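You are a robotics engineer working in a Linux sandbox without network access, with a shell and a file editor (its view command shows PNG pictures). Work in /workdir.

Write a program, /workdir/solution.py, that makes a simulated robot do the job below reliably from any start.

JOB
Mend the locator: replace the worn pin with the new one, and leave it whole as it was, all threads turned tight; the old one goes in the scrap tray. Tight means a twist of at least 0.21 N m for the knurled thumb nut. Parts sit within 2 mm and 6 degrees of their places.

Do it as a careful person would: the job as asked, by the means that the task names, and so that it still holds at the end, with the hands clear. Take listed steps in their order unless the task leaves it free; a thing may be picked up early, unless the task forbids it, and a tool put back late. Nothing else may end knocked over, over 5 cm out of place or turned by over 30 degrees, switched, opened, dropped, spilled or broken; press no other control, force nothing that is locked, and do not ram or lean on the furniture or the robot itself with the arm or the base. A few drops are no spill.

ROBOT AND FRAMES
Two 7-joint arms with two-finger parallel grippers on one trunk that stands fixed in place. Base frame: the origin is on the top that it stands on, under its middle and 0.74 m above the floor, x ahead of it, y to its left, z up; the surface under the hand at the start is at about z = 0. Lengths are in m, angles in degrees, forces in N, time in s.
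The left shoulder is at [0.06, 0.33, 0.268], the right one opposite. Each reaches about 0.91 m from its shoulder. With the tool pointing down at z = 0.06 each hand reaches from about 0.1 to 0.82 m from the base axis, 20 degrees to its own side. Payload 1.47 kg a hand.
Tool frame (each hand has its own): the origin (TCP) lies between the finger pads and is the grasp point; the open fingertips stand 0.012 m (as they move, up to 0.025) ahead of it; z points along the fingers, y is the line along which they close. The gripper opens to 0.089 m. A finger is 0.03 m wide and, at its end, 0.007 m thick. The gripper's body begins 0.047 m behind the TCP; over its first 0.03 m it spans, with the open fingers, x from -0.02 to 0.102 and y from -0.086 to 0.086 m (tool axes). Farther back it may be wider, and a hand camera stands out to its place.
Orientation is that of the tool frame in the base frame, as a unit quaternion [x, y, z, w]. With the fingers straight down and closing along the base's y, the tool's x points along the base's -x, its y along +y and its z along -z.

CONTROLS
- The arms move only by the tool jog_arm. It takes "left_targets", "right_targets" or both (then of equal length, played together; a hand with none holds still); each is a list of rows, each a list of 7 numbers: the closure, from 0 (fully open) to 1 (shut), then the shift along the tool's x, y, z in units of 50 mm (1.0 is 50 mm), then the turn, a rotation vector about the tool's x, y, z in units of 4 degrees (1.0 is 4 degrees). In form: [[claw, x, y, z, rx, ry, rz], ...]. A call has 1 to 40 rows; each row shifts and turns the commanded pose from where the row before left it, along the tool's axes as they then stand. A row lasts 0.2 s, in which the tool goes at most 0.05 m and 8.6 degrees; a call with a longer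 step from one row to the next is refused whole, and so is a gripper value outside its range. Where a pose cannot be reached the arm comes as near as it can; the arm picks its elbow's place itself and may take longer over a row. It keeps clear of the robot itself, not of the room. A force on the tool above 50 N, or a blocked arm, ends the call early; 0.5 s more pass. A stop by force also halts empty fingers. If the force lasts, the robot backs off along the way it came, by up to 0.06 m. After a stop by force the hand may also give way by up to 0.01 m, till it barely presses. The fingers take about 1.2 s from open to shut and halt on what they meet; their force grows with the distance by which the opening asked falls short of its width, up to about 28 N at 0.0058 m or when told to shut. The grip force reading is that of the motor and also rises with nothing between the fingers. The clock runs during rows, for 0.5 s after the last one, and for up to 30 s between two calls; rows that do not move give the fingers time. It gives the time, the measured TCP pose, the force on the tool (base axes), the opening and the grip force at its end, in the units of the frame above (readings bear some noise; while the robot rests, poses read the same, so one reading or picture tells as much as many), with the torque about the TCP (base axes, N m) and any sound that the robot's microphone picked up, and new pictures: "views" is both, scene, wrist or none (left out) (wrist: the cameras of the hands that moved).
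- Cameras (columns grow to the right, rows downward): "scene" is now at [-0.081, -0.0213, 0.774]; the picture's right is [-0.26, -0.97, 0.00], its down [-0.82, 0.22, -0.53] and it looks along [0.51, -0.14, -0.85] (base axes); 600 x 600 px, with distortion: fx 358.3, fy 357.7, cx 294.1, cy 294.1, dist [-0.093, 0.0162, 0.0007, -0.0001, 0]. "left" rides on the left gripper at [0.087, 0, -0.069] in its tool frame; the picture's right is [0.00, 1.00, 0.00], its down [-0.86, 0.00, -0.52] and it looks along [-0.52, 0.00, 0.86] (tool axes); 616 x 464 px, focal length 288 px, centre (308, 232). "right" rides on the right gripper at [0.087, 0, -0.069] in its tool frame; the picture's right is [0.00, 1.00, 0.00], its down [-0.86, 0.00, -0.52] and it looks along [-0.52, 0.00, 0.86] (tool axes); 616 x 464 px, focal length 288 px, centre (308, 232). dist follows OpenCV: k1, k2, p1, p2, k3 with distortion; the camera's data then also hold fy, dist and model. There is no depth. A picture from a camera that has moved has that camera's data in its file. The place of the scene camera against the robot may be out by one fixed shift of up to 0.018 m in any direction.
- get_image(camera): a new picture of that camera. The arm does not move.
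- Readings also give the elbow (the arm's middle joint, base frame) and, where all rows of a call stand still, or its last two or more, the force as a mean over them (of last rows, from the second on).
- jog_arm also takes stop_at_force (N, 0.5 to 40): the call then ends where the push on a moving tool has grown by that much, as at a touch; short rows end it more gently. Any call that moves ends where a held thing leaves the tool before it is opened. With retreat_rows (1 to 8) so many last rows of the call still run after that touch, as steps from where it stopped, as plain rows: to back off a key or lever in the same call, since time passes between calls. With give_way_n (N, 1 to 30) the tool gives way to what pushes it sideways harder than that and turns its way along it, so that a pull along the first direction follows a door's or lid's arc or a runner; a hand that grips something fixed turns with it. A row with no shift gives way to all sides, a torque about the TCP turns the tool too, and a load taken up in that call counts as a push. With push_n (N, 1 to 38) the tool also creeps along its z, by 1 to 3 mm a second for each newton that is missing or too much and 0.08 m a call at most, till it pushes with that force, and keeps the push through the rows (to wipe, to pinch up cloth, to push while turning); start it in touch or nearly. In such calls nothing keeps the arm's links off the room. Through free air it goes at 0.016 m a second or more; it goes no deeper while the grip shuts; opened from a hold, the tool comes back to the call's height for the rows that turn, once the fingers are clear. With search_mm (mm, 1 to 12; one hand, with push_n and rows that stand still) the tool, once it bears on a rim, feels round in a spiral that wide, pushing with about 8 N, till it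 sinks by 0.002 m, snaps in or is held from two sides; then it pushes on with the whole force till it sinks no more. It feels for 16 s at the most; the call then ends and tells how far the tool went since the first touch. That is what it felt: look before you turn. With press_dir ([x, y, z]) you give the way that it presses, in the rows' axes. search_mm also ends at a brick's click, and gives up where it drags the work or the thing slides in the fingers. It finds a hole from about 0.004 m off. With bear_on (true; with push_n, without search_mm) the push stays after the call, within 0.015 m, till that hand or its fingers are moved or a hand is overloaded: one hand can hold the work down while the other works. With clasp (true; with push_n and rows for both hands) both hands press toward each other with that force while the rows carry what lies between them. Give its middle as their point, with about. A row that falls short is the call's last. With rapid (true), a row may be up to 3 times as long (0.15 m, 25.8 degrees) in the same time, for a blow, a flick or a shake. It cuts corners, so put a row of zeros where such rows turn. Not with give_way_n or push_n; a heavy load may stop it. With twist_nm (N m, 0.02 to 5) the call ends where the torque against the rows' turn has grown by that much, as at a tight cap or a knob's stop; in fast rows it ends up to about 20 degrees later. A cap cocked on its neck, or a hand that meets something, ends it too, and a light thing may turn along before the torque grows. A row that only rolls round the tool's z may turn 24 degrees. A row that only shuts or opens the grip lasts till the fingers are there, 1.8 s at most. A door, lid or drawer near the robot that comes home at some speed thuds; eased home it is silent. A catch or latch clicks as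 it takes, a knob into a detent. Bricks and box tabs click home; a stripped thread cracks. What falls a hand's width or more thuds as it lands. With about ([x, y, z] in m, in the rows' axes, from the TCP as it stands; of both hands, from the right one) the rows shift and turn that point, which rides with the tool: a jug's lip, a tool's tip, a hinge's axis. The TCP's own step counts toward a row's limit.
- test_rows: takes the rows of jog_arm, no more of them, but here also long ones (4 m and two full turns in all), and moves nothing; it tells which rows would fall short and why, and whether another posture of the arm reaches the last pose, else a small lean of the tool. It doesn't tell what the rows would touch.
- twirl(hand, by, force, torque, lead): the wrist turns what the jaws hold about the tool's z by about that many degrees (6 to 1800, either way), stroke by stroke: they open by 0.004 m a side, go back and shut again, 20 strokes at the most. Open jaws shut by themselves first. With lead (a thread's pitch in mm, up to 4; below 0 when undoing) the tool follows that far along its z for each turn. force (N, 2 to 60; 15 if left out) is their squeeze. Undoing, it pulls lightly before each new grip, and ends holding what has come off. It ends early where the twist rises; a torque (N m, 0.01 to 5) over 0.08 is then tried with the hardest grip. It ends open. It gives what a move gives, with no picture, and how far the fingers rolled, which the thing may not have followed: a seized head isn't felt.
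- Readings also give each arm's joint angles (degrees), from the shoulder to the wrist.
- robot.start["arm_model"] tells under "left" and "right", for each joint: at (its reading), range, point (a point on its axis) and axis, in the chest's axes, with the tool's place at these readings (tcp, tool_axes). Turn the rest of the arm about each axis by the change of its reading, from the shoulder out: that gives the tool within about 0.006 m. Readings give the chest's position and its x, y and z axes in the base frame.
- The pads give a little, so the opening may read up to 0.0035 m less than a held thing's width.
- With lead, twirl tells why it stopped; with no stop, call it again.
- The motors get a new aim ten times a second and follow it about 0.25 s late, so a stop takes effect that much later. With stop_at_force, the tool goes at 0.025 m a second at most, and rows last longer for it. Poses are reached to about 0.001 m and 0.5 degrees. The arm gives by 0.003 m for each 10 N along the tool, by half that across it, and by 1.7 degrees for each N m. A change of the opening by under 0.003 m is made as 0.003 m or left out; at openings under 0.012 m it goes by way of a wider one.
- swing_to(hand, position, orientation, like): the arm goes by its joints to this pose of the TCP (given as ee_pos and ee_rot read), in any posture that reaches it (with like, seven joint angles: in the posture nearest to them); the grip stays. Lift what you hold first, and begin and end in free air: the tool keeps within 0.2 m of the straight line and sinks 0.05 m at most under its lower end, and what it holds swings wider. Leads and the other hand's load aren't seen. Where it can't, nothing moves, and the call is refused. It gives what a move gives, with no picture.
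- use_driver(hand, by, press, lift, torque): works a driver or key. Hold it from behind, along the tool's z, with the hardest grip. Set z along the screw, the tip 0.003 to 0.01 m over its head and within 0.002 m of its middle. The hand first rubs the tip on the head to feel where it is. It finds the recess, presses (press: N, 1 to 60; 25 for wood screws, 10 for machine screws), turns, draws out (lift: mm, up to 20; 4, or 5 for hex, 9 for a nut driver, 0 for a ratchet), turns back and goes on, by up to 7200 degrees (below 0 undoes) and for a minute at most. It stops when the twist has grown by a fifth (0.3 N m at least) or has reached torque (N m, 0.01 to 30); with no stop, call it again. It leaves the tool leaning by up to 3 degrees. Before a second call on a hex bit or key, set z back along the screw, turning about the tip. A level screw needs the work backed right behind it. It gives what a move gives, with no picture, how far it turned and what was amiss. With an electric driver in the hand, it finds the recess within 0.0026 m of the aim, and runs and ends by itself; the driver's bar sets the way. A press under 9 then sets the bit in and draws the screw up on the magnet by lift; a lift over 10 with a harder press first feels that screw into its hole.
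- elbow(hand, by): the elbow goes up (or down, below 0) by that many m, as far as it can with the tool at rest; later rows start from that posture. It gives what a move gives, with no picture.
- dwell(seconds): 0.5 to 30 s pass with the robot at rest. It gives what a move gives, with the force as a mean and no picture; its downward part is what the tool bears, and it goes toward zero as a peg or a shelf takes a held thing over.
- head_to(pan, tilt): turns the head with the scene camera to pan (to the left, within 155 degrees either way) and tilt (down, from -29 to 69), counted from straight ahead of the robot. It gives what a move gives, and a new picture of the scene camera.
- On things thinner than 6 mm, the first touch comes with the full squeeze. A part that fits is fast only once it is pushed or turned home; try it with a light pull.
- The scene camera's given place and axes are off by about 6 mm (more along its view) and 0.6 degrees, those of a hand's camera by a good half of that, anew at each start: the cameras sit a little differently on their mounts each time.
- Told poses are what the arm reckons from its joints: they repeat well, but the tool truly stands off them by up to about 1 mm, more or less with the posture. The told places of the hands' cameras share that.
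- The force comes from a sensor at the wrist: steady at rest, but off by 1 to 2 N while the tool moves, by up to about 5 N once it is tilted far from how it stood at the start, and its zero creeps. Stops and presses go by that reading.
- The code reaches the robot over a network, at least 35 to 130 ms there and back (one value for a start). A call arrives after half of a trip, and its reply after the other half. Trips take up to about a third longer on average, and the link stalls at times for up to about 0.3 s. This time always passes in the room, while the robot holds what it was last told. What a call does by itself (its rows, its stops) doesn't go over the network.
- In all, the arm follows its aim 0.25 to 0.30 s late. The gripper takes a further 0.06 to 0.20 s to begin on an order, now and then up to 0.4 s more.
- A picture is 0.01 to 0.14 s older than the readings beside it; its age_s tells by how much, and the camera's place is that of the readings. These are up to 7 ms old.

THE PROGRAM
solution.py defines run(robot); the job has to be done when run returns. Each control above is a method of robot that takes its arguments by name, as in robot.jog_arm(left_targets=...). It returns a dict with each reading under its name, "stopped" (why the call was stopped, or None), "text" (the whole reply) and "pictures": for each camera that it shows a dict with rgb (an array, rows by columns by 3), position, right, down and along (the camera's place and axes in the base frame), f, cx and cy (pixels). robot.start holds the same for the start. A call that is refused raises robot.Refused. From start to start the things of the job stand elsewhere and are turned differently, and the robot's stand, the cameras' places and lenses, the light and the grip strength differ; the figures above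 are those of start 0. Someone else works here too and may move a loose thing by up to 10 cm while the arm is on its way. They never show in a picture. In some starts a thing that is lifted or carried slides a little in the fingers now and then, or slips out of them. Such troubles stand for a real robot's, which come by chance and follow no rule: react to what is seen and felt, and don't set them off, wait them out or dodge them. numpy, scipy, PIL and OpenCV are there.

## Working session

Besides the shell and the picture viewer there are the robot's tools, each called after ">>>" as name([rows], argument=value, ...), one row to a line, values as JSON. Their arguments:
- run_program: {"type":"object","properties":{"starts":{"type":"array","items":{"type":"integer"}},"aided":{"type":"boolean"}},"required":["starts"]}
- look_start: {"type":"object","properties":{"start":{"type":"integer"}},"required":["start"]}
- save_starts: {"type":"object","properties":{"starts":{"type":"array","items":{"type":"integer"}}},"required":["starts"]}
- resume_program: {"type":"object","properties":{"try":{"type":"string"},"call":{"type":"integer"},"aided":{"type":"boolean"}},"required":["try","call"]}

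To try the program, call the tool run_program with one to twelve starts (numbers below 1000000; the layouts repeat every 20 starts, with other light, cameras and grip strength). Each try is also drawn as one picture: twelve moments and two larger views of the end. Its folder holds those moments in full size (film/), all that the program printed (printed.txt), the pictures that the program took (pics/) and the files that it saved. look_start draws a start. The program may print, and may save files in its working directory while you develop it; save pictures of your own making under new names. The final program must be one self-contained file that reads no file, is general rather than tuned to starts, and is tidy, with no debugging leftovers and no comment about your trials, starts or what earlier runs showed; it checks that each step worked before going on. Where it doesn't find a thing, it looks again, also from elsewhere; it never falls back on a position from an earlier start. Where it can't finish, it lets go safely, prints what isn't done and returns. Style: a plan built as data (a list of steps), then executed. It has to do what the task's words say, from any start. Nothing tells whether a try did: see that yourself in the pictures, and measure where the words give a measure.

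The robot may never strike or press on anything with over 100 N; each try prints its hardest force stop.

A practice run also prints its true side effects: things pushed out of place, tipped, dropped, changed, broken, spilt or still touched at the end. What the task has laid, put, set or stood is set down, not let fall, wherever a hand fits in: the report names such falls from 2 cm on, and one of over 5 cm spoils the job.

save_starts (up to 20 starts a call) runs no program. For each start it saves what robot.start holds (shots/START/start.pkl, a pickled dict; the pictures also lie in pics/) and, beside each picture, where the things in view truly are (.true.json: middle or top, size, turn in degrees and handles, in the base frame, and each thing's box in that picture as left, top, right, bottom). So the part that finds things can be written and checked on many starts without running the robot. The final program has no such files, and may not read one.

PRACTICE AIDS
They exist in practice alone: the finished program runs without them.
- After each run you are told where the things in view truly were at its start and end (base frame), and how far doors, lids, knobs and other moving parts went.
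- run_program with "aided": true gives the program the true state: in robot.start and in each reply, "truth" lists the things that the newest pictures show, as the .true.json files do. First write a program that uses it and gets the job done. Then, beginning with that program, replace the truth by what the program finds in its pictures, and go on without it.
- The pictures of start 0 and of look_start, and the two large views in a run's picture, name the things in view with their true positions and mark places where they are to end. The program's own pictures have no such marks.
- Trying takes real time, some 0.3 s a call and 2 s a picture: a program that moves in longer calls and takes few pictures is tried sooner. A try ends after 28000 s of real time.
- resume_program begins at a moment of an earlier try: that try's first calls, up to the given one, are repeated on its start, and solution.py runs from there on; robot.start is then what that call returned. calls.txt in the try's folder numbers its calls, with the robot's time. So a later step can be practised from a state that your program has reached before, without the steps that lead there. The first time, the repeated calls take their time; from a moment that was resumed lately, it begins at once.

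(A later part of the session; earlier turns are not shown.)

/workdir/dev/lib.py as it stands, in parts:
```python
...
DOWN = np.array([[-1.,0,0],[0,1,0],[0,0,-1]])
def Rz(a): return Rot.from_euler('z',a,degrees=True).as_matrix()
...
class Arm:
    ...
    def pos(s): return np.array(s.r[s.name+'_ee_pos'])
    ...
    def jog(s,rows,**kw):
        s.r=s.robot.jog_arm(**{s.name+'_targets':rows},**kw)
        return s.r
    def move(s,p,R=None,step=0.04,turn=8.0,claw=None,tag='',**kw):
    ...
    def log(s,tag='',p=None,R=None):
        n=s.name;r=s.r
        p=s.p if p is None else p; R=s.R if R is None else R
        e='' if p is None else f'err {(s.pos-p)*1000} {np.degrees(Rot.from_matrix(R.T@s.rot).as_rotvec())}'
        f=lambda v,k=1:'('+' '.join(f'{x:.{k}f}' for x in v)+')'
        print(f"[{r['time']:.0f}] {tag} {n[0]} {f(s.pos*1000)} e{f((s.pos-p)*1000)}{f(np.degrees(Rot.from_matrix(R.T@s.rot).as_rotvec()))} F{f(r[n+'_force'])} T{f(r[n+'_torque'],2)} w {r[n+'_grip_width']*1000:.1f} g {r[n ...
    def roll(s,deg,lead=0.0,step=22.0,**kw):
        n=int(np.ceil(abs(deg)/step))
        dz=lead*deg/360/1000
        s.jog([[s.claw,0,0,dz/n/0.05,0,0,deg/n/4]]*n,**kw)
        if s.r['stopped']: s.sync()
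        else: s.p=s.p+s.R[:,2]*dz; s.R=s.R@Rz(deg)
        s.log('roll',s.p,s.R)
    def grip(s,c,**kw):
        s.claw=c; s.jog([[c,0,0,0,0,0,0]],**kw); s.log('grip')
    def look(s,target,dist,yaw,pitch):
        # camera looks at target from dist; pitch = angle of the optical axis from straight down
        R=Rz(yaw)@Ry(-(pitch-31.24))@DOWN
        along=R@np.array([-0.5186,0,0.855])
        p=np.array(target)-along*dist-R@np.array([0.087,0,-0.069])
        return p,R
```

```bash
cd /workdir/runs/004_start0; cut -c1-200 printed.txt | head -72
```

```text
[3]  l (280.1 450.2 349.6) e(0.1 0.2 -0.4)(0.1 0.0 0.0) F(-0.1 0.0 -0.6) T(0.00 -0.01 0.00) w 88.8 g 0.1 q(47 -67 -35 130 -34 109 -161) 
[4]  r (284.8 -91.8 299.5) e(-0.2 0.2 -0.5)(0.2 0.0 0.1) F(0.0 -0.4 -0.2) T(0.06 -0.01 0.00) w 88.8 g 0.0 q(70 -32 -18 132 -10 78 -124) 
[6]  r (285.0 -92.5 220.2) e(0.0 -0.5 0.2)(0.1 -0.1 0.0) F(0.3 0.5 -0.2) T(-0.08 0.04 0.00) w 34.5 g 0.1 q(69 -30 -20 144 -11 64 -124) 
[9] roll r (285.4 -92.3 219.5) e(0.4 -0.3 -0.5)(-0.2 -0.2 0.3) F(0.1 -0.2 0.2) T(0.04 0.01 0.00) w 34.5 g 0.1 q(16 -31 27 144 15 65 127) 
[11]  r (285.0 -92.2 164.5) e(0.0 -0.2 -0.5)(0.1 0.1 0.0) F(0.3 0.1 0.0) T(-0.01 0.04 0.00) w 34.5 g 0.1 q(16 -27 30 150 16 54 127) 
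[12] grip r (285.0 -92.2 164.5) e(0.0 -0.2 -0.5)(0.1 0.1 0.0) F(-0.8 0.1 0.2) T(-0.02 0.00 0.00) w 28.1 g 27.9 q(16 -27 30 150 16 54 127) 
[16] roll r (285.0 -91.9 165.7) e(0.0 0.1 -0.3)(0.1 -0.2 -0.1) F(1.3 1.1 -3.6) T(0.07 0.02 0.00) w 28.1 g 27.5 q(69 -25 -21 151 -11 54 -151) 
[19] grip r (285.0 -92.3 164.4) e(0.0 -0.3 -1.6)(0.1 -0.2 -0.1) F(0.1 0.2 -0.2) T(-0.03 0.02 -0.01) w 34.7 g 0.1 q(69 -25 -22 151 -11 53 -151) 
[22] roll r (285.7 -92.0 166.6) e(0.7 0.0 0.6)(-0.2 0.0 0.0) F(0.1 -0.1 0.1) T(0.02 0.01 0.00) w 34.7 g 0.0 q(15 -27 30 150 16 55 127) 
[23] grip r (285.2 -91.9 166.6) e(0.2 0.1 0.6)(-0.2 0.0 0.1) F(-2.2 0.2 0.6) T(0.01 0.06 0.01) w 27.6 g 28.7 q(15 -27 30 150 16 55 127) 
[27] roll r (285.3 -91.9 167.4) e(0.3 0.1 0.3)(-0.2 0.1 -0.1) F(0.1 -0.1 0.3) T(0.00 0.03 -0.01) w 26.0 g 27.8 q(69 -25 -22 150 -11 54 -151) 
[28] grip r (285.3 -91.9 167.3) e(0.3 0.1 0.2)(-0.2 0.1 -0.1) F(0.1 -0.1 0.1) T(0.01 0.03 0.00) w 35.2 g 0.1 q(69 -25 -22 150 -11 54 -151) 
[31] roll r (285.1 -91.9 167.9) e(0.1 0.1 0.8)(0.1 0.1 0.3) F(0.3 -0.4 0.4) T(0.08 0.04 0.00) w 35.2 g 0.0 q(15 -27 30 150 16 55 127) 
[33] grip r (285.1 -92.0 168.3) e(0.1 0.0 1.2)(0.1 0.1 0.1) F(-0.3 -0.2 0.5) T(0.04 0.07 -0.02) w 27.6 g 28.0 q(15 -27 30 150 16 55 127) 
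[36] roll r (285.0 -91.9 169.2) e(0.0 0.1 1.1)(0.2 0.2 0.1) F(0.2 0.3 0.2) T(0.02 0.00 -0.03) w 27.6 g 27.8 q(69 -25 -22 150 -11 55 -150) 
[37] grip r (285.0 -92.0 169.1) e(0.0 0.0 1.0)(0.2 0.2 -0.0) F(0.2 -0.2 0.1) T(0.03 0.01 0.00) w 34.7 g 0.0 q(69 -25 -22 150 -11 55 -150) 
[40] roll r (285.7 -92.3 169.3) e(0.7 -0.3 1.2)(-0.1 -0.1 0.2) F(-0.2 -0.2 0.1) T(0.04 -0.03 0.01) w 34.7 g 0.1 q(15 -27 30 150 16 55 127) 
[42] grip r (285.1 -92.3 169.2) e(0.1 -0.3 1.1)(-0.2 -0.1 0.1) F(-0.7 -0.4 0.4) T(0.06 -0.02 0.00) w 27.6 g 28.2 q(15 -27 30 150 16 56 127) 
[46] roll r (284.9 -92.1 170.2) e(-0.1 -0.1 1.0)(-0.2 -0.1 0.2) F(0.5 -0.2 -0.7) T(0.07 0.01 0.02) w 27.6 g 27.9 q(69 -26 -22 150 -11 55 -150) 
[48] grip r (285.2 -91.8 170.6) e(0.2 0.2 1.4)(-0.1 0.1 0.2) F(0.1 0.0 0.0) T(-0.01 0.02 0.00) w 34.7 g 0.0 q(69 -26 -22 150 -11 55 -150) 
[52] roll r (285.3 -92.5 170.5) e(0.3 -0.5 1.3)(-0.0 -0.3 0.0) F(0.1 0.0 0.2) T(0.00 0.02 0.01) w 34.7 g 0.0 q(15 -28 30 150 17 56 127) 
[53] grip r (285.0 -92.5 170.5) e(0.0 -0.5 1.3)(-0.2 0.0 0.0) F(-1.4 0.5 0.4) T(0.00 0.04 -0.02) w 26.0 g 27.7 q(15 -28 30 150 16 56 127) 
[57] roll r (284.7 -92.2 171.3) e(-0.3 -0.2 1.1)(-0.1 -0.0 0.1) F(0.5 0.7 -1.0) T(-0.03 0.04 0.00) w 26.0 g 28.4 q(69 -26 -22 150 -11 55 -150) 
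[58] grip r (285.2 -91.8 172.5) e(0.2 0.2 2.3)(-0.1 -0.0 -0.0) F(0.2 0.2 0.0) T(-0.02 0.03 -0.01) w 35.2 g 0.0 q(69 -26 -22 150 -11 55 -150) 
[61] roll r (285.5 -92.1 171.7) e(0.5 -0.1 1.5)(-0.1 0.2 0.3) F(0.3 0.0 0.1) T(0.00 0.05 0.00) w 35.2 g 0.0 q(14 -28 31 149 16 56 127) 
[62] grip r (285.2 -92.1 171.7) e(0.2 -0.1 1.5)(-0.2 0.2 0.2) F(-1.6 0.2 0.3) T(0.00 0.05 -0.03) w 27.6 g 27.8 q(15 -28 31 149 16 56 127) 
[66] roll r (285.3 -92.1 172.7) e(0.3 -0.1 1.5)(0.0 -0.1 -0.0) F(0.4 0.8 -0.2) T(-0.05 0.05 -0.02) w 27.6 g 27.5 q(69 -26 -21 150 -11 55 -150) 
[67] pull r (285.3 -92.1 172.7) e(0.3 -0.1 -0.5)(-0.1 -0.0 -0.0) F(2.1 2.3 -5.4) T(0.03 0.00 0.00) w 27.6 g 28.1 q(69 -26 -21 150 -11 55 -151) 
[68] back r (285.3 -92.1 172.7) e(0.3 -0.1 1.5)(-0.1 -0.0 -0.0) F(1.2 1.3 -3.5) T(0.01 0.02 0.01) w 27.6 g 28.0 q(68 -26 -21 150 -11 55 -151) 
[70] grip r (284.9 -92.3 173.6) e(-0.1 -0.3 2.4)(-0.1 -0.0 -0.0) F(0.4 0.0 0.2) T(-0.01 0.04 0.00) w 34.7 g 0.0 q(68 -26 -21 150 -11 55 -151) 
[73] roll r (285.6 -92.2 173.3) e(0.6 -0.2 2.1)(0.2 -0.2 0.2) F(0.1 0.1 -0.2) T(0.00 0.00 0.00) w 34.7 g 0.1 q(16 -28 29 150 16 56 127) 
[75] grip r (285.1 -92.2 173.3) e(0.1 -0.2 2.1)(-0.0 -0.2 0.1) F(-1.8 0.3 0.2) T(0.00 0.08 -0.02) w 27.6 g 28.3 q(16 -28 29 150 16 56 127) 
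[78] roll r (285.1 -92.0 174.3) e(0.1 0.0 2.0)(0.1 -0.1 0.1) F(0.0 0.2 0.4) T(-0.05 0.01 0.00) w 27.6 g 27.7 q(68 -26 -20 150 -11 55 -150) 
[79] pull r (285.1 -92.0 174.3) e(0.1 0.0 0.0)(0.2 -0.2 0.2) F(1.3 2.1 -5.0) T(-0.02 -0.06 0.02) w 27.6 g 27.7 q(68 -26 -20 150 -11 55 -150) 
[80] back r (285.1 -92.0 174.3) e(0.1 0.0 2.0)(0.2 -0.1 0.2) F(-0.5 -0.3 -0.7) T(-0.06 0.01 0.02) w 27.6 g 28.0 q(68 -26 -20 150 -11 55 -150) 
[81] grip r (285.1 -92.0 174.3) e(0.1 0.0 2.0)(0.2 -0.1 0.2) F(0.3 0.4 0.2) T(-0.06 0.04 0.00) w 34.7 g 0.1 q(68 -26 -20 150 -11 55 -150) 
[85] roll r (285.2 -92.3 174.7) e(0.2 -0.3 2.4)(-0.2 -0.1 0.1) F(0.6 0.4 0.0) T(-0.05 0.07 0.00) w 34.7 g 0.2 q(15 -28 30 149 16 57 127) 
[86] grip r (285.1 -92.1 175.1) e(0.1 -0.1 2.8)(-0.2 -0.1 0.0) F(0.5 0.5 0.2) T(-0.05 0.05 0.00) w 26.0 g 28.0 q(15 -28 30 149 16 57 127) 
[90] roll r (285.3 -92.4 176.3) e(0.3 -0.4 3.0)(-0.1 0.1 -0.0) F(0.0 0.1 -0.7) T(0.02 0.01 -0.01) w 26.0 g 28.2 q(69 -26 -22 149 -11 56 -150) 
[90] pull r (285.1 -92.4 178.3) e(0.1 -0.4 3.0)(-0.1 0.1 0.1) F(0.1 0.1 -0.7) T(-0.01 0.02 0.00) w 26.0 g 27.9 q(69 -26 -22 149 -11 56 -150) 
off 7
[('knurled thumb nut', [0.285, -0.008, 0.141], -90.0, 0), ('knurled thumb nut', [0.285, -0.092, 0.152], 139.0, 0)]
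[92] lift r (285.2 -91.9 207.9) e(0.2 0.1 2.6)(-0.0 0.1 0.1) F(0.0 0.1 -0.6) T(-0.01 -0.01 -0.01) w 26.0 g 28.1 q(69 -29 -20 146 -11 62 -150) 
[93]  r (285.3 -91.6 222.4) e(0.3 0.4 2.4)(-0.1 0.0 0.0) F(0.3 0.1 -0.6) T(-0.02 0.04 -0.01) w 26.0 g 27.4 q(64 -29 -15 144 -8 64 -126) 
[95]  r (199.7 90.1 223.1) e(-0.3 0.1 3.1)(-0.1 0.0 -0.2) F(-0.2 0.2 -0.6) T(-0.02 -0.04 0.00) w 26.0 g 27.6 q(73 -5 -2 123 -0 62 -108) 
[97]  r (200.0 89.7 47.5) e(0.0 -0.3 2.5)(-0.1 0.0 -0.1) F(0.6 -0.2 -0.6) T(0.02 0.08 0.01) w 26.0 g 27.9 q(75 13 -4 135 2 32 -110) 
[99] touch r (200.4 89.8 35.7) e(0.4 -0.2 10.7)(-0.2 0.0 -0.1) F(0.4 0.3 0.3) T(-0.04 0.03 0.01) w 26.0 g 27.7 q(75 15 -3 135 2 30 -110) stopped in row 9 (right hand): the force on the tool changed by
[100] grip r (200.4 89.8 35.7) e(0.0 0.0 0.0)(0.1 0.0 -0.0) F(0.3 0.1 -0.2) T(-0.01 0.04 0.00) w 40.5 g 0.1 q(75 15 -3 135 2 30 -110) 
[101]  r (199.8 90.1 80.1) e(-0.2 0.1 0.1)(0.0 0.0 -0.1) F(0.4 0.1 -0.1) T(-0.01 0.05 0.00) w 40.5 g 0.0 q(74 9 -3 134 1 38 -109) 
[103]  r (199.9 90.7 240.5) e(-0.1 0.7 0.5)(0.0 0.0 -0.1) F(-0.1 -0.5 -0.7) T(0.06 -0.03 -0.01) w 40.5 g 0.0 q(73 -5 -1 121 -0 64 -108) 
[104]  r (284.2 -8.4 220.1) e(-0.8 -0.4 0.1)(0.3 0.1 -0.1) F(-0.2 0.0 -0.3) T(0.00 -0.03 -0.01) w 34.5 g 0.0 q(68 -14 -12 133 -4 62 -122) 
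[107] roll r (284.0 -7.7 220.1) e(-1.0 0.3 0.1)(0.1 0.2 0.4) F(0.4 -0.1 0.2) T(0.01 0.05 0.00) w 34.5 g 0.2 q(36 -15 18 133 5 62 144) 
[109]  r (284.7 -8.2 165.6) e(-0.3 -0.2 0.6)(0.0 0.3 0.3) F(0.0 0.0 -0.2) T(0.00 0.01 0.00) w 34.5 g 0.1 q(36 -10 19 138 4 52 144) 
[110] grip r (285.2 -8.3 165.7) e(0.2 -0.3 0.7)(0.1 0.2 0.3) F(2.4 0.0 -0.2) T(-0.05 -0.04 0.01) w 28.1 g 27.9 q(36 -10 19 138 4 52 144) 
[114] roll r (284.8 -8.2 166.6) e(-0.2 -0.2 0.6)(0.2 -0.2 -0.2) F(3.8 -1.0 -0.3) T(0.02 0.02 -0.02) w 28.1 g 28.2 q(62 -10 -6 139 -2 52 -152) 
[115] grip r (283.8 -7.8 166.6) e(-1.2 0.2 0.6)(0.1 -0.2 0.2) F(0.5 0.2 -0.3) T(-0.03 0.06 -0.01) w 35.2 g 0.1 q(62 -10 -6 139 -2 51 -151) 
[118] roll r (284.6 -7.9 166.5) e(-0.4 0.1 0.5)(-0.2 0.2 0.3) F(0.3 -0.1 0.1) T(0.01 0.03 0.00) w 35.2 g 0.2 q(36 -10 19 138 4 52 144) 
[119] grip r (285.2 -8.0 166.6) e(0.2 0.0 0.6)(-0.2 0.2 0.3) F(2.8 -0.4 0.1) T(0.00 0.00 0.00) w 27.1 g 27.6 q(36 -10 19 138 4 52 144) 
[123] roll r (284.9 -8.0 167.9) e(-0.1 0.0 0.8)(0.2 -0.2 -0.1) F(3.7 0.3 -0.2) T(-0.01 0.01 -0.03) w 26.0 g 27.4 q(61 -10 -6 138 -2 52 -152) 
[124] grip r (284.2 -7.7 169.1) e(-0.8 0.3 2.0)(0.2 -0.2 -0.1) F(0.2 -0.1 -0.2) T(0.01 0.02 0.00) w 35.2 g 0.1 q(62 -10 -6 138 -2 52 -152) 
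[127] roll r (284.3 -8.0 169.1) e(-0.7 0.0 2.0)(-0.2 0.3 0.6) F(-0.1 0.3 0.4) T(-0.04 -0.03 0.00) w 35.2 g 0.0 q(35 -11 19 138 4 52 144) 
[129] grip r (285.0 -8.1 168.9) e(0.0 -0.1 1.8)(0.1 0.2 0.1) F(2.7 -0.2 -0.1) T(0.02 -0.03 -0.02) w 27.6 g 27.9 q(35 -11 19 138 4 52 144) 
[132] roll r (284.8 -7.8 169.9) e(-0.2 0.2 1.8)(0.2 -0.3 -0.0) F(3.7 -0.6 -1.2) T(-0.02 0.01 -0.02) w 27.6 g 28.2 q(62 -11 -6 138 -2 52 -151) 
[133] grip r (283.9 -7.8 169.9) e(-1.1 0.2 1.8)(-0.1 0.1 -0.1) F(0.2 0.2 -0.4) T(-0.03 0.04 0.00) w 34.7 g 0.1 q(62 -10 -7 138 -1 52 -152) 
[136] roll r (284.0 -7.7 170.1) e(-1.0 0.3 2.0)(-0.1 0.1 0.4) F(0.3 0.0 -0.2) T(-0.01 0.04 0.01) w 34.7 g 0.0 q(35 -11 20 138 5 52 144) 
[138] grip r (285.0 -7.9 170.4) e(0.0 0.1 2.3)(0.0 0.0 0.3) F(2.7 -0.1 -0.1) T(-0.01 -0.04 -0.02) w 27.6 g 28.2 q(35 -11 20 138 5 52 144) 
[141] roll r (285.1 -8.1 171.2) e(0.1 -0.1 2.0)(0.2 -0.2 -0.1) F(3.2 -1.1 0.0) T(0.02 0.00 -0.03) w 27.6 g 27.9 q(62 -11 -6 138 -2 52 -152) 
[142] grip r (284.1 -7.7 171.1) e(-0.9 0.3 1.9)(0.2 -0.2 -0.2) F(0.3 -0.2 -0.3) T(0.02 0.04 0.01) w 34.7 g 0.1 q(62 -11 -6 138 -2 52 -152) 
[146] roll r (284.6 -7.8 170.7) e(-0.4 0.2 1.5)(-0.1 0.2 0.3) F(0.2 0.0 -0.3) T(0.00 0.03 0.00) w 34.7 g 0.0 q(35 -11 20 138 5 53 144) 
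[147] grip r (285.2 -7.7 171.0) e(0.2 0.3 1.8)(-0.1 0.2 0.1) F(2.0 0.0 -0.3) T(-0.01 -0.05 -0.01) w 25.5 g 27.7 q(35 -11 19 138 4 53 144) 
[150] roll r (285.1 -8.1 171.9) e(0.1 -0.1 1.7)(0.1 -0.2 -0.0) F(3.4 0.8 -0.5) T(0.04 -0.03 -0.02) w 26.0 g 28.0 q(62 -11 -7 138 -2 52 -152) 
[152] grip r (284.2 -7.8 172.9) e(-0.8 0.2 2.7)(0.1 -0.2 -0.0) F(0.0 0.3 0.0) T(-0.05 -0.01 0.00) w 35.2 g 0.1 q(62 -11 -7 138 -2 53 -151) 
```

```bash
cd /workdir; cat > dev/e4.py <<'E'
def truth(r,name):
    return [(t['name'],t['centre'],t['yaw'],t['tilt']) for t in r.get('truth',[]) if name in t['name']]
def run(robot):
    A=Arm(robot,'right')
    A.move([0.285,-0.008,0.22],DOWN,claw=0.61)
    for i in range(3):
        A.r=robot.dwell(seconds=0.5); A.log('dwell')
    for i in range(4):
        A.jog([[A.claw,0,0,0,0,0,0]]); A.log('zero')
    for i in range(6):
        A.move(A.p+[0.0002,0,0],tag='+.2x')
    for i in range(4):
        A.move(A.p+[0,0,0.0002],tag='+.2z')
    for i in range(3):
        A.jog([[A.claw,0.4,0,0,0,0,0]]*2+[[A.claw,-0.4,0,0,0,0,0]]*2+[[A.claw,0,0,0,0,0,0]]*3); A.log('out-back still')
    for i in range(3):
        A.jog([[A.claw,0.4,0,0,0,0,0]]*2+[[A.claw,-0.4,0,0,0,0,0]]*2); A.log('out-back')
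    for i in range(2):
        A.jog([[A.claw,0,0,0.001488,0,0,0]]*28); A.p[2]-=0.001488*28*0.05; A.log('tiny')
    A.move([0.285,-0.008,0.22],DOWN)
    A.roll(270)
    A.move([0.285,-0.008,0.170])
    for k in range(4):
        A.grip(1)
        A.roll(-280,1.25)
        p=A.p.copy(); z=A.pos[2]
        A.move(p+[0,0,0.003],tag='pull')
        if A.pos[2]-z>0.0015: break
        A.move(p,tag='back')
        A.grip(0.61)
        A.roll(280)
    A.move(A.p+[0,0,0.03],step=0.01,tag='lift',views='wrist')
    put=(0.26,0.09)
    A.move([*put,0.22],DOWN)
    A.move([*put,0.045],DOWN)
    A.move([*put,0.025],DOWN,step=0.002,stop_at_force=3,tag='touch')
    A.grip(0.55)
    A.move([*put,0.08],DOWN,views='wrist')
    A.move([*put,0.24],DOWN)
    A.move([0.285,-0.05,0.21],DOWN,claw=0,views='wrist')
E
cat dev/lib.py dev/e4.py > solution.py
```

```text
(no output)
```

>>> resume_program(try="004_start0", call=85, aided=true)

```text
start 0: the program ran to its end; ended at 245 s after 46 calls; force stops 0; side effects: none; picture: runs/005_start0/film.png
truly, at the start (base frame, m): new pin middle [0.34, 0.15, 0.053], turned -90.0 degrees; blue keeper plate middle [0.285, -0.05, 0.11], turned -90.0 degrees; black rest block middle [0.285, -0.05, 0.127], turned -90.0 degrees; knurled thumb nut middle [0.285, -0.008, 0.141], turned -90.0 degrees; knurled thumb nut middle [0.285, -0.092, 0.141], turned -90.0 degrees; worn pin middle [0.285, -0.05, 0.124], turned -90.0 degrees; loc scrap top [0.408, -0.337, 0.004], turned -126.0 degrees; leaflet middle [0.543, 0.077, 0.133], turned -91.0 degrees; scrap tray middle [0.408, -0.337, 0.018], turned -126.0 degrees
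truly, at the end (base frame, m): new pin middle [0.34, 0.15, 0.053], turned -90.0 degrees; blue keeper plate middle [0.285, -0.05, 0.11], turned -90.0 degrees; black rest block middle [0.285, -0.05, 0.127], turned -90.0 degrees; knurled thumb nut middle [0.259, 0.09, 0.009], turned 113.0 degrees; knurled thumb nut middle [0.2, 0.09, 0.009], turned 113.0 degrees; worn pin middle [0.285, -0.05, 0.124], turned -90.0 degrees; loc scrap top [0.408, -0.337, 0.004], turned -126.0 degrees; leaflet middle [0.543, 0.077, 0.133], turned -91.0 degrees; scrap tray middle [0.408, -0.337, 0.018], turned -126.0 degrees
) 
[220] grip r (285.4 -6.8 167.7) e(0.4 1.2 -2.3)(-0.2 0.4 -0.2) F(0.9 0.3 -0.1) T(-0.04 0.03 0.00) w 27.6 g 27.9 q(32 -10 22 138 5 52 141) 
[223] roll r (286.0 -8.0 168.8) e(1.0 0.0 -2.2)(0.4 -0.1 -0.3) F(1.7 -2.6 -1.4) T(0.04 0.02 -0.02) w 27.6 g 28.0 q(53 -10 2 138 0 52 -135) 
[224] pull r (286.0 -8.0 168.8) e(1.0 0.0 -5.2)(0.2 -0.2 -0.3) F(4.6 2.6 -8.9) T(0.08 -0.07 -0.03) w 27.6 g 28.0 q(53 -10 2 138 0 52 -135) 
[224] back r (286.0 -8.0 168.8) e(1.0 0.0 -2.2)(0.2 -0.2 -0.3) F(2.9 -0.1 -2.6) T(-0.05 -0.02 0.00) w 27.6 g 27.7 q(53 -10 2 138 -0 52 -135) 
[225] grip r (285.1 -7.0 169.7) e(0.1 1.0 -1.3)(0.2 0.0 0.0) F(0.2 -0.1 -0.1) T(0.01 0.03 0.00) w 34.7 g 0.1 q(53 -10 2 138 0 52 -135) 
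[229] roll r (285.2 -7.4 169.5) e(0.2 0.6 -1.5)(-0.0 0.2 0.2) F(-0.1 0.0 -0.3) T(-0.01 -0.02 0.00) w 34.7 g 0.0 q(30 -11 24 138 6 52 141) 
[230] grip r (285.2 -7.3 169.4) e(0.2 0.7 -1.6)(-0.0 0.2 0.1) F(0.5 0.3 -0.2) T(-0.01 -0.04 0.00) w 26.0 g 27.7 q(30 -11 24 138 6 52 141) 
[233] roll r (285.4 -7.6 171.0) e(0.4 0.4 -0.9)(0.2 -0.1 -0.3) F(2.9 -1.1 -1.1) T(-0.07 0.00 0.00) w 26.0 g 27.2 q(57 -10 -2 138 -1 52 -135) 
[234] pull r (285.1 -7.1 174.3) e(0.1 0.9 -0.6)(0.2 0.0 -0.2) F(0.7 -0.2 -0.3) T(0.02 0.11 -0.01) w 26.0 g 27.6 q(57 -11 -2 138 -1 53 -134) 
[235] lift r (284.9 -7.1 204.3) e(-0.1 0.9 -0.6)(0.2 0.0 -0.1) F(-0.2 0.1 -0.9) T(-0.01 -0.03 0.00) w 26.0 g 28.3 q(57 -13 -2 134 -1 58 -134) 
[236]  r (259.6 91.7 218.1) e(-0.4 1.7 -1.9)(0.2 -0.1 -0.1) F(0.2 0.3 -1.0) T(-0.02 0.01 0.00) w 26.0 g 27.8 q(60 0 5 118 -0 62 -115) 
[238]  r (260.2 90.9 43.7) e(0.2 0.9 -1.3)(0.1 -0.2 0.0) F(0.7 0.3 -0.7) T(-0.04 0.09 0.01) w 26.0 g 27.5 q(59 17 6 129 -4 34 -113) 
[240] touch r (260.1 90.4 30.3) e(0.1 0.4 5.3)(0.2 -0.1 -0.1) F(0.2 -0.2 0.0) T(-0.03 0.05 0.01) w 26.0 g 27.7 q(61 19 4 130 -3 32 -114) stopped in row 9 (right hand): the force on the tool changed by as much as was asked; the commanded pose now lies on the row's line, as far along as t
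[242] grip r (260.2 90.4 30.3) e(0.1 0.0 0.0)(0.0 0.0 0.0) F(0.3 0.0 -0.3) T(0.00 0.03 0.02) w 40.5 g 0.0 q(61 19 4 130 -3 32 -114) 
[243]  r (259.4 89.4 80.0) e(-0.6 -0.6 0.0)(0.1 -0.1 -0.1) F(-0.2 -0.2 -0.5) T(0.01 -0.05 0.00) w 40.5 g 0.1 q(60 12 5 129 -2 39 -114) 
[244]  r (260.3 89.7 240.4) e(0.3 -0.3 0.4)(0.1 0.3 0.0) F(-0.1 0.2 -0.3) T(-0.03 -0.01 -0.01) w 40.5 g 0.0 q(58 -1 7 116 0 65 -116) 
[245]  r (284.6 -50.0 209.7) e(-0.4 0.0 -0.3)(0.0 0.3 -0.1) F(0.2 -0.2 0.0) T(0.02 0.02 -0.01) w 88.3 g 0.2 q(54 -20 -3 140 -1 60 -128)
```

```bash
cd /workdir/runs/005_start0; cut -c1-110 printed.txt | head -28; grep "stopped in" printed.txt | cut -c130-; ls pics | grep png | tr '\n' ' '
```

```text
[176]  r (284.5 -6.5 219.6) e(-0.5 1.5 -0.4)(0.5 0.0 -0.1) F(0.5 -0.2 -0.6) T(0.03 0.08 0.00) w 34.7 g 0.1 q(6
[177] dwell r (284.5 -6.6 219.6) e(-0.5 1.4 -0.4)(0.5 0.0 -0.1) F(0.3 -0.2 -0.5) T(0.03 0.02 0.01) w 34.7 g 0.
[178] dwell r (284.5 -6.6 219.6) e(-0.5 1.4 -0.4)(0.5 0.0 -0.1) F(0.4 -0.1 -0.4) T(0.02 0.05 -0.01) w 34.7 g 0
[179] dwell r (284.5 -6.6 219.6) e(-0.5 1.4 -0.4)(0.5 0.0 -0.1) F(0.4 0.0 -0.5) T(0.01 0.06 0.00) w 34.7 g 0.0
[180] zero r (284.5 -6.6 219.6) e(-0.5 1.4 -0.4)(0.5 0.0 -0.1) F(0.5 -0.1 -0.3) T(0.03 0.06 0.00) w 34.7 g 0.1
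[181] zero r (284.5 -6.6 219.6) e(-0.5 1.4 -0.4)(0.5 0.0 -0.1) F(0.4 -0.2 -0.4) T(0.03 0.06 0.00) w 34.7 g 0.0
[182] zero r (284.5 -6.6 219.6) e(-0.5 1.4 -0.4)(0.5 0.0 -0.1) F(0.4 0.0 -0.5) T(0.00 0.04 0.00) w 34.7 g 0.1 
[182] zero r (284.5 -6.6 219.6) e(-0.5 1.4 -0.4)(0.5 0.0 -0.1) F(0.4 -0.2 -0.5) T(0.04 0.05 0.00) w 34.7 g 0.1
[183] +.2x r (285.7 -6.9 219.6) e(0.5 1.1 -0.4)(0.5 0.0 0.0) F(0.2 -0.3 -0.5) T(0.04 0.03 0.01) w 34.7 g 0.1 q
[184] +.2x r (285.6 -6.9 219.6) e(0.2 1.1 -0.4)(0.5 0.0 -0.1) F(0.3 -0.1 -0.5) T(0.02 0.04 0.01) w 34.7 g 0.1 
[185] +.2x r (285.6 -6.9 219.6) e(0.0 1.1 -0.4)(0.5 0.0 0.0) F(0.3 -0.2 -0.5) T(0.03 0.03 0.01) w 34.7 g 0.1 q
[186] +.2x r (285.6 -6.9 219.6) e(-0.2 1.1 -0.4)(0.5 0.0 -0.1) F(0.3 0.0 -0.5) T(0.01 0.04 0.01) w 34.7 g 0.1 
[186] +.2x r (285.6 -6.9 219.6) e(-0.4 1.1 -0.4)(0.5 0.0 -0.1) F(0.3 -0.2 -0.5) T(0.03 0.03 0.01) w 34.7 g 0.1
[187] +.2x r (286.8 -7.2 219.5) e(0.6 0.8 -0.5)(0.5 0.0 0.0) F(0.3 0.1 -0.4) T(-0.02 0.03 0.01) w 34.7 g 0.1 q
[188] +.2z r (286.7 -7.1 219.4) e(0.5 0.9 -0.8)(0.5 0.0 -0.1) F(0.4 -0.1 -0.2) T(0.00 0.05 0.01) w 34.7 g 0.0 
[189] +.2z r (286.7 -7.2 219.4) e(0.5 0.8 -1.0)(0.5 0.0 0.0) F(0.3 0.0 -0.4) T(-0.01 0.04 0.00) w 34.7 g 0.0 q
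[190] +.2z r (286.5 -7.2 220.7) e(0.3 0.8 0.1)(0.5 0.0 0.0) F(0.3 0.0 -0.4) T(0.00 0.03 0.00) w 34.7 g 0.0 q(6
[190] +.2z r (286.5 -7.2 220.6) e(0.3 0.8 -0.2)(0.5 0.0 0.0) F(0.3 0.0 -0.4) T(-0.01 0.03 0.00) w 34.7 g 0.0 q
[192] out-back still r (286.0 -6.8 220.7) e(-0.2 1.2 -0.1)(0.5 0.0 0.0) F(-0.1 0.0 0.0) T(0.00 -0.02 0.00) w 3
[194] out-back still r (286.6 -7.0 220.3) e(0.4 1.0 -0.5)(0.5 0.0 -0.1) F(0.1 0.2 -0.1) T(-0.03 0.02 -0.01) w 
[196] out-back still r (286.9 -6.8 220.6) e(0.7 1.2 -0.2)(0.5 0.0 0.0) F(0.2 0.0 -0.2) T(0.00 0.02 0.00) w 34.
[198] out-back r (286.7 -7.0 220.8) e(0.5 1.0 -0.0)(0.5 0.0 0.0) F(0.5 0.0 -0.2) T(-0.02 0.06 -0.01) w 34.7 g 
[199] out-back r (286.4 -6.9 220.6) e(0.2 1.1 -0.2)(0.5 0.0 -0.1) F(0.5 -0.1 -0.2) T(0.01 0.07 0.01) w 34.7 g 
[201] out-back r (286.4 -6.9 220.5) e(0.2 1.1 -0.3)(0.5 0.0 0.0) F(0.3 -0.2 -0.3) T(0.00 0.04 -0.01) w 34.7 g 
[207] tiny r (286.3 -7.3 217.1) e(0.1 0.7 -1.6)(0.5 0.0 0.0) F(0.2 0.0 -0.2) T(0.01 0.02 0.01) w 34.5 g 0.1 q(
[213] tiny r (286.4 -7.2 215.1) e(0.2 0.8 -1.5)(0.5 0.0 0.0) F(0.3 0.3 -0.1) T(-0.04 0.05 0.01) w 34.5 g 0.0 q
[214]  r (285.4 -6.8 218.5) e(0.4 1.2 -1.5)(0.5 -0.1 -0.1) F(0.3 0.0 -0.3) T(0.00 0.03 0.01) w 34.7 g 0.1 q(59
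[217] roll r (284.5 -7.1 218.5) e(-0.5 0.9 -1.5)(-0.2 0.4 0.0) F(0.7 -0.1 -0.2) T(0.00 0.09 0.00) w 34.7 g 0.1
2 -114) stopped in row 9 (right hand): the force on the tool changed by as much as was asked; the commanded pose now lies on the row's line, as far along as t
110_right.png 154_right.png 160_right.png 162_right.png 
```

```bash
cd /workdir; python3 - <<'E'
s=open('dev/lib.py').read()
s=s.replace("""    def roll(s""","""    def fine(s,p,R=None,tol=0.0004,**kw):
        p=np.array(p,float); R=s.R if R is None else R
        s.move(p,R,**kw)
        for i in range(4):
            if np.abs(s.pos-p).max()<=tol: break
            s.p=s.p+0.8*(s.pos-s.p); s.move(p,R,tag='fine')
    def roll(s""")
s=s.replace("[:150]","[:60]")
s+='''
def truth(r,name=''):
    return [(t['name'],t.get('centre'),t['yaw'],t.get('tilt')) for t in r.get('truth',[]) if name in t['name']]
'''
open('dev/lib.py','w').write(s)
E
cat > dev/e5.py <<'E'
def run(robot):
    A=Arm(robot,'right')
    Q=DOWN@Rz(90); c=(0.285,-0.05)
    def pic(name=''):
        r=robot.get_image(camera='right'); print('   PIC',truth(r,name))
    A.fine([*c,0.21],Q,claw=0.3); pic('block')
    for name,z,put in (('block',0.1425,(0.15,-0.13)),('plate',0.129,(0.17,-0.03))):
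        A.fine([*c,0.21],Q,claw=0.3)
        A.fine([*c,z],Q,step=0.015); pic(name)
        A.grip(1); pic(name)
        A.move(A.p+[0,0,0.01],step=0.003,tag='up'); pic(name)
        A.move([*c,0.215],step=0.01,tag='up'); pic(name)
        A.r=robot.dwell(seconds=1); A.log('weight')
        if name=='block': put=(0.17,0.0)
        else: put=(0.17,-0.15)
        A.move([*put,0.215])
        A.move([*put,0.04])
        A.move([*put,0.015],step=0.002,stop_at_force=4,tag='touch'); pic(name)
        A.grip(0.3); 
        A.move([*put,0.09]); pic(name)
        A.move([*put,0.22]); pic(name)
    A.fine([*c,0.21],Q,claw=0.5); pic('pin')
    A.fine([*c,0.21],DOWN,claw=0.5); pic('pin')
    A.fine([*c,0.16],DOWN,claw=0.5); pic('pin')
    A.grip(1); pic('pin')
    A.move(A.p+[0,0,0.01],step=0.003,tag='up'); pic('pin')
    A.move([*c,0.23],step=0.01,tag='up'); pic('pin')
    A.move([0.3,-0.12,0.23],step=0.02,tag='up'); pic('pin')
    L=Arm(robot,'left')
    L.move([0.3,0.2,0.3],DOWN)
    for t,d,y,pi in [((0.285,-0.05,0.11),0.17,-30,50),((0.3,-0.12,0.18),0.2,-60,75)]:
        p,R=L.look(t,d,y,pi)
        L.move(p,R); robot.get_image(camera='left')
E
cat dev/lib.py dev/e5.py > solution.py; tail -1 runs/005_start0/calls.txt
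```

```text
131 245.4 s jog_arm
```

>>> resume_program(try="005_start0", call=131, aided=true)

```text
start 0: the program ran to its end; ended at 318 s after 72 calls; force stops 0; side effects: loc worn pin is still touched; picture: runs/006_start0/film.png
truly, at the start (base frame, m): new pin middle [0.34, 0.15, 0.053], turned -90.0 degrees; blue keeper plate middle [0.285, -0.05, 0.11], turned -90.0 degrees; black rest block middle [0.285, -0.05, 0.127], turned -90.0 degrees; knurled thumb nut middle [0.285, -0.008, 0.141], turned -90.0 degrees; knurled thumb nut middle [0.285, -0.092, 0.141], turned -90.0 degrees; worn pin middle [0.285, -0.05, 0.124], turned -90.0 degrees; loc scrap top [0.408, -0.337, 0.004], turned -126.0 degrees; leaflet middle [0.543, 0.077, 0.133], turned -91.0 degrees; scrap tray middle [0.408, -0.337, 0.018], turned -126.0 degrees
truly, at the end (base frame, m): new pin middle [0.34, 0.15, 0.053], turned -90.0 degrees; blue keeper plate middle [0.17, -0.15, 0.006], turned -90.0 degrees; black rest block middle [0.171, 0.001, 0.011], turned -90.0 degrees; knurled thumb nut middle [0.259, 0.09, 0.009], turned 113.0 degrees; knurled thumb nut middle [0.2, 0.09, 0.009], turned 113.0 degrees; worn pin middle [0.3, -0.12, 0.195], turned -90.0 degrees; loc scrap top [0.408, -0.337, 0.004], turned -126.0 degrees; scrap tray middle [0.408, -0.337, 0.018], turned -126.0 degrees; leaflet middle [0.543, 0.077, 0.133], turned -91.0 degrees
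in', [0.34, 0.15, 0.053], -90.0, 0), ('worn pin', [0.285, -0.05, 0.124], -90.0, 0)]
[301]  r (285.3 -50.1 209.6) e(0.3 -0.1 -0.4)(0.0 -0.1 0.1) F(0.4 0.2 -0.3) T(-0.04 0.07 0.00) w 44.9 g 0.0 q(52 -20 -1 140 -0 60 -128) 
   PIC [('new pin', [0.34, 0.15, 0.053], -90.0, 0), ('worn pin', [0.285, -0.05, 0.124], -90.0, 0)]
[302]  r (285.5 -49.7 159.6) e(0.5 0.3 -0.4)(0.1 -0.1 0.0) F(-0.2 -0.1 -0.3) T(0.00 -0.04 0.00) w 44.9 g 0.2 q(52 -16 -0 145 -0 51 -128) 
[302] fine r (285.4 -49.8 159.8) e(0.4 0.2 -0.2)(0.0 -0.1 0.0) F(0.3 -0.1 -0.1) T(0.01 0.04 0.00) w 44.9 g 0.1 q(52 -16 -0 146 -0 50 -128) 
[303] fine r (284.2 -50.6 159.7) e(-0.8 -0.6 -0.3)(0.0 -0.1 0.0) F(0.2 0.0 -0.3) T(-0.01 0.02 0.00) w 44.9 g 0.0 q(52 -16 -0 146 -0 50 -128) 
[304] fine r (285.5 -50.2 160.6) e(0.5 -0.2 0.6)(0.0 -0.1 0.0) F(0.4 -0.1 -0.3) T(-0.01 0.05 0.00) w 44.9 g 0.1 q(52 -16 -0 145 -0 51 -128) 
[305] fine r (284.4 -49.7 159.7) e(-0.6 0.3 -0.3)(0.0 -0.1 0.0) F(0.3 0.2 0.1) T(-0.04 0.04 0.00) w 44.9 g 0.1 q(52 -16 -0 146 -0 50 -128) 
   PIC [('new pin', [0.34, 0.15, 0.053], -90.0, 0), ('worn pin', [0.285, -0.05, 0.124], -90.0, 0)]
[306] grip r (284.4 -49.8 159.5) e(-0.6 0.2 -0.5)(0.0 -0.1 0.0) F(0.3 0.1 -0.1) T(-0.03 0.03 -0.01) w 15.2 g 27.8 q(52 -16 -0 146 -0 50 -128) 
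   PIC [('new pin', [0.34, 0.15, 0.053], -90.0, 0), ('worn pin', [0.285, -0.05, 0.124], -90.0, 0)]
[308] up r (284.5 -49.6 170.2) e(-0.5 0.4 0.2)(0.0 -0.1 0.0) F(0.0 -0.2 -1.6) T(-0.01 -0.02 -0.01) w 15.2 g 27.9 q(52 -17 -0 145 -0 52 -128) 
   PIC [('new pin', [0.34, 0.15, 0.053], -90.0, 0), ('worn pin', [0.285, -0.05, 0.135], -90.0, 0)]
[310] up r (284.4 -50.3 229.7) e(-0.6 -0.3 -0.3)(0.0 -0.1 0.0) F(0.3 0.1 -1.6) T(-0.03 0.02 0.01) w 15.2 g 27.8 q(52 -22 -0 138 -0 64 -128) 
   PIC [('new pin', [0.34, 0.15, 0.053], -90.0, 0), ('worn pin', [0.285, -0.05, 0.195], -90.0, 0)]
[312] up r (299.5 -120.6 230.1) e(-0.5 -0.6 0.1)(0.0 -0.1 0.1) F(0.0 0.2 -0.9) T(-0.04 0.00 0.00) w 15.2 g 28.3 q(48 -30 -6 145 -3 66 -136) 
   PIC [('new pin', [0.34, 0.15, 0.053], -90.0, 0), ('worn pin', [0.3, -0.12, 0.194], -90.0, 0)]
[314]  l (299.5 199.5 299.6) e(-0.5 -0.5 -0.4)(-0.1 0.1 0.0) F(0.0 -0.2 0.5) T(0.02 0.01 -0.01) w 88.8 g 0.1 q(59 -45 -21 140 -15 84 -135) 
[316]  l (262.0 -37.5 182.5) e(-0.8 -0.3 0.6)(0.1 0.3 0.1) F(-0.5 0.0 0.0) T(-0.03 -0.06 -0.01) w 88.8 g 0.1 q(73 -16 -8 146 -22 36 -129) 
[318]  l (258.9 -48.4 242.2) e(0.2 0.0 0.1)(-0.1 -0.0 0.2) F(-0.6 -0.4 -0.4) T(-0.04 -0.09 0.06) w 88.8 g 0.0 q(69 -29 -14 161 -40 5 -147)
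```

```bash
cd /workdir/runs/006_start0; cut -c1-150 printed.txt | grep -v fine; ls pics | grep png | tr '\n' ' '
```

```text
[248]  r (285.1 -50.1 210.1) e(0.1 -0.1 0.1)(-0.3 -0.3 0.4) F(0.1 0.2 -0.4) T(-0.04 0.01 0.01) w 62.3 g 0.1 q(40 -20 10 140 4 60 -42) 
   PIC [('black rest block', [0.285, -0.05, 0.127], -90.0, 0)]
[249]  r (285.1 -50.3 210.0) e(0.1 -0.3 0.0)(-0.3 -0.3 0.2) F(0.2 0.1 -0.3) T(-0.03 0.03 0.00) w 62.3 g 0.1 q(40 -20 10 140 4 60 -42) 
[251]  r (284.8 -50.2 142.6) e(-0.2 -0.2 0.1)(-0.2 -0.4 0.3) F(0.3 -0.1 0.0) T(0.01 0.03 0.00) w 62.3 g 0.0 q(40 -14 11 147 3 48 -41) 
   PIC [('black rest block', [0.285, -0.05, 0.127], -90.0, 0)]
[253] grip r (284.8 -50.2 142.7) e(-0.2 -0.2 0.2)(-0.2 -0.3 0.2) F(0.1 0.1 0.1) T(-0.03 0.01 0.00) w 42.1 g 27.9 q(40 -14 11 147 3 48 -41) 
   PIC [('black rest block', [0.285, -0.05, 0.127], -90.0, 0)]
[255] up r (285.4 -50.6 153.0) e(0.4 -0.6 0.5)(-0.2 -0.3 0.2) F(0.1 0.2 -6.2) T(-0.06 0.00 0.00) w 42.1 g 28.0 q(40 -16 11 146 4 50 -41) 
   PIC [('black rest block', [0.285, -0.05, 0.137], -90.0, 0)]
[257] up r (284.8 -50.1 215.0) e(-0.2 -0.1 0.0)(-0.2 -0.3 0.2) F(0.2 0.2 -6.3) T(-0.03 0.04 0.00) w 42.1 g 27.7 q(40 -21 11 140 4 61 -42) 
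   PIC [('black rest block', [0.285, -0.05, 0.199], -90.0, 0)]
[258] weight r (284.8 -50.1 214.8) e(-0.2 -0.1 -0.2)(-0.2 -0.3 0.2) F(0.2 0.1 -6.2) T(-0.02 0.03 -0.01) w 42.1 g 27.7 q(40 -21 11 140 4 61 -42) 
[260]  r (170.3 0.3 214.4) e(0.3 0.3 -0.6)(-0.2 -0.3 0.2) F(0.4 0.1 -5.9) T(0.00 0.06 0.00) w 42.1 g 28.4 q(47 -24 22 141 10 62 -27) 
[261]  r (170.7 -0.3 39.5) e(0.7 -0.3 -0.5)(-0.2 -0.1 0.2) F(0.5 0.3 -5.8) T(-0.03 0.07 0.01) w 42.1 g 27.5 q(44 0 28 154 -1 26 -18) 
[264] touch r (170.5 -0.2 26.9) e(0.5 -0.2 11.9)(-0.2 -0.2 0.2) F(0.4 0.0 -6.4) T(-0.01 0.05 -0.02) w 42.1 g 27.6 q(44 3 27 154 -4 23 -15) stopped in 
   PIC [('black rest block', [0.17, 0.0, 0.011], -90.0, 0)]
[265] grip r (170.4 -0.1 26.8) e(-0.1 0.1 -0.1)(0.0 0.0 0.0) F(0.3 0.2 -0.5) T(-0.04 0.04 0.00) w 61.6 g 0.0 q(44 3 27 154 -4 23 -15) 
[266]  r (169.5 0.1 90.1) e(-0.5 0.1 0.1)(0.1 0.2 0.0) F(0.3 0.2 -0.4) T(-0.03 0.05 0.00) w 61.6 g 0.1 q(45 -10 28 152 8 37 -24) 
   PIC [('black rest block', [0.171, 0.001, 0.011], -90.0, 0)]
[268]  r (170.2 -0.4 220.4) e(0.2 -0.4 0.4)(0.1 0.2 0.0) F(0.1 0.2 -0.5) T(-0.04 0.00 0.00) w 62.1 g 0.1 q(46 -25 23 141 11 63 -28) 
   PIC [('black rest block', [0.171, 0.001, 0.011], -90.0, 0)]
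[269]  r (286.2 -50.9 209.6) e(1.2 -0.9 -0.4)(0.2 0.2 -0.2) F(0.3 0.0 -0.3) T(-0.01 0.03 0.00) w 62.1 g 0.1 q(38 -21 12 140 5 60 -43) 
[274]  r (284.7 -50.0 129.8) e(-0.3 0.0 0.8)(0.1 0.1 -0.1) F(0.1 0.2 -0.2) T(-0.05 0.00 0.00) w 61.6 g 0.2 q(38 -13 13 148 4 45 -42) 
   PIC [('blue keeper plate', [0.285, -0.05, 0.11], -90.0, 0)]
[277] grip r (284.8 -49.8 129.0) e(-0.2 0.2 0.0)(-0.0 0.2 0.0) F(-0.8 -1.0 2.7) T(-0.12 0.04 -0.02) w 49.9 g 28.0 q(38 -13 13 148 4 45 -42) 
   PIC [('blue keeper plate', [0.284, -0.05, 0.11], -90.0, 0)]
[279] up r (284.5 -50.2 138.7) e(-0.5 -0.2 -0.3)(-0.0 0.2 0.0) F(0.5 0.3 -2.2) T(-0.05 0.00 -0.02) w 49.9 g 27.4 q(38 -14 13 147 5 46 -42) 
   PIC [('blue keeper plate', [0.284, -0.05, 0.12], -90.0, 0)]
[281] up r (284.7 -50.5 214.8) e(-0.3 -0.5 -0.2)(-0.0 0.2 0.0) F(0.3 0.3 -2.5) T(-0.04 0.04 0.00) w 49.9 g 27.6 q(38 -21 12 140 5 61 -43) 
   PIC [('blue keeper plate', [0.285, -0.05, 0.196], -90.0, 0)]
[283] weight r (284.7 -50.5 215.1) e(-0.3 -0.5 0.1)(-0.0 0.2 0.0) F(0.3 0.4 -2.3) T(-0.06 0.04 0.00) w 49.9 g 27.7 q(38 -21 12 140 5 61 -43) 
[284]  r (169.6 -150.8 214.4) e(-0.4 -0.8 -0.6)(0.1 0.1 0.0) F(0.2 0.1 -2.2) T(-0.03 0.02 0.00) w 49.9 g 27.9 q(44 -58 11 161 10 76 -42) 
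[286]  r (170.1 -149.6 40.4) e(0.1 0.4 0.4)(-0.0 0.2 -0.1) F(0.3 0.9 -1.9) T(-0.11 0.05 0.01) w 49.9 g 27.9 q(48 -30 18 180 18 30 -42) 
[289] touch r (169.8 -149.4 24.9) e(-0.2 0.6 9.9)(0.1 0.2 0.0) F(0.1 0.2 -2.1) T(-0.03 0.00 0.00) w 49.9 g 28.2 q(48 -24 18 180 18 23 -42) stopped in 
   PIC [('blue keeper plate', [0.17, -0.149, 0.006], -90.0, 0)]
[290] grip r (169.7 -149.6 24.8) e(-0.1 -0.2 -0.1)(-0.1 -0.1 -0.1) F(0.0 -0.3 -0.3) T(0.03 -0.01 0.00) w 62.8 g 0.0 q(48 -24 18 180 18 23 -42) 
[291]  r (169.9 -151.0 90.0) e(-0.1 -1.0 0.0)(-0.2 0.2 -0.1) F(0.4 0.2 0.1) T(-0.03 0.04 -0.01) w 62.8 g 0.1 q(48 -46 15 178 15 48 -42) 
   PIC [('blue keeper plate', [0.17, -0.15, 0.006], -90.0, 0)]
[293]  r (170.5 -150.9 220.4) e(0.5 -0.9 0.4)(-0.2 -0.0 -0.2) F(0.0 0.2 -0.6) T(-0.06 -0.02 -0.01) w 62.8 g 0.0 q(45 -58 10 160 9 77 -42) 
   PIC [('blue keeper plate', [0.17, -0.15, 0.006], -90.0, 0)]
[294]  r (285.8 -50.0 210.0) e(0.8 0.0 0.0)(0.3 0.0 0.0) F(0.6 0.0 -0.3) T(-0.02 0.06 0.01) w 44.9 g 0.0 q(39 -20 12 140 5 60 -43) 
   PIC [('new pin', [0.34, 0.15, 0.053], -90.0, 0), ('worn pin', [0.285, -0.05, 0.124], -90.0, 0)]
[301]  r (285.3 -50.1 209.6) e(0.3 -0.1 -0.4)(0.0 -0.1 0.1) F(0.4 0.2 -0.3) T(-0.04 0.07 0.00) w 44.9 g 0.0 q(52 -20 -1 140 -0 60 -128) 
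   PIC [('new pin', [0.34, 0.15, 0.053], -90.0, 0), ('worn pin', [0.285, -0.05, 0.124], -90.0, 0)]
[302]  r (285.5 -49.7 159.6) e(0.5 0.3 -0.4)(0.1 -0.1 0.0) F(-0.2 -0.1 -0.3) T(0.00 -0.04 0.00) w 44.9 g 0.2 q(52 -16 -0 145 -0 51 -128) 
   PIC [('new pin', [0.34, 0.15, 0.053], -90.0, 0), ('worn pin', [0.285, -0.05, 0.124], -90.0, 0)]
[306] grip r (284.4 -49.8 159.5) e(-0.6 0.2 -0.5)(0.0 -0.1 0.0) F(0.3 0.1 -0.1) T(-0.03 0.03 -0.01) w 15.2 g 27.8 q(52 -16 -0 146 -0 50 -128) 
   PIC [('new pin', [0.34, 0.15, 0.053], -90.0, 0), ('worn pin', [0.285, -0.05, 0.124], -90.0, 0)]
[308] up r (284.5 -49.6 170.2) e(-0.5 0.4 0.2)(0.0 -0.1 0.0) F(0.0 -0.2 -1.6) T(-0.01 -0.02 -0.01) w 15.2 g 27.9 q(52 -17 -0 145 -0 52 -128) 
   PIC [('new pin', [0.34, 0.15, 0.053], -90.0, 0), ('worn pin', [0.285, -0.05, 0.135], -90.0, 0)]
[310] up r (284.4 -50.3 229.7) e(-0.6 -0.3 -0.3)(0.0 -0.1 0.0) F(0.3 0.1 -1.6) T(-0.03 0.02 0.01) w 15.2 g 27.8 q(52 -22 -0 138 -0 64 -128) 
   PIC [('new pin', [0.34, 0.15, 0.053], -90.0, 0), ('worn pin', [0.285, -0.05, 0.195], -90.0, 0)]
[312] up r (299.5 -120.6 230.1) e(-0.5 -0.6 0.1)(0.0 -0.1 0.1) F(0.0 0.2 -0.9) T(-0.04 0.00 0.00) w 15.2 g 28.3 q(48 -30 -6 145 -3 66 -136) 
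   PIC [('new pin', [0.34, 0.15, 0.053], -90.0, 0), ('worn pin', [0.3, -0.12, 0.194], -90.0, 0)]
[314]  l (299.5 199.5 299.6) e(-0.5 -0.5 -0.4)(-0.1 0.1 0.0) F(0.0 -0.2 0.5) T(0.02 0.01 -0.01) w 88.8 g 0.1 q(59 -45 -21 140 -15 84 -135) 
[316]  l (262.0 -37.5 182.5) e(-0.8 -0.3 0.6)(0.1 0.3 0.1) F(-0.5 0.0 0.0) T(-0.03 -0.06 -0.01) w 88.8 g 0.1 q(73 -16 -8 146 -22 36 -129) 
[318]  l (258.9 -48.4 242.2) e(0.2 0.0 0.1)(-0.1 -0.0 0.2) F(-0.6 -0.4 -0.4) T(-0.04 -0.09 0.06) w 88.8 g 0.0 q(69 -29 -14 161 -40 5 -147) 
164_right.png 166_right.png 169_right.png 171_right.png 173_right.png 176_right.png 181_right.png 184_right.png 186_right.png 195_right.png 197_right.png 199_right.png 201_right.png 207_right.png 210_right.png 212_right.png 218_right.png 220_right.png 227_right.png 229_right.png 231_right.png 233_right.png 235_right.png 238_left.png 240_left.png 
```

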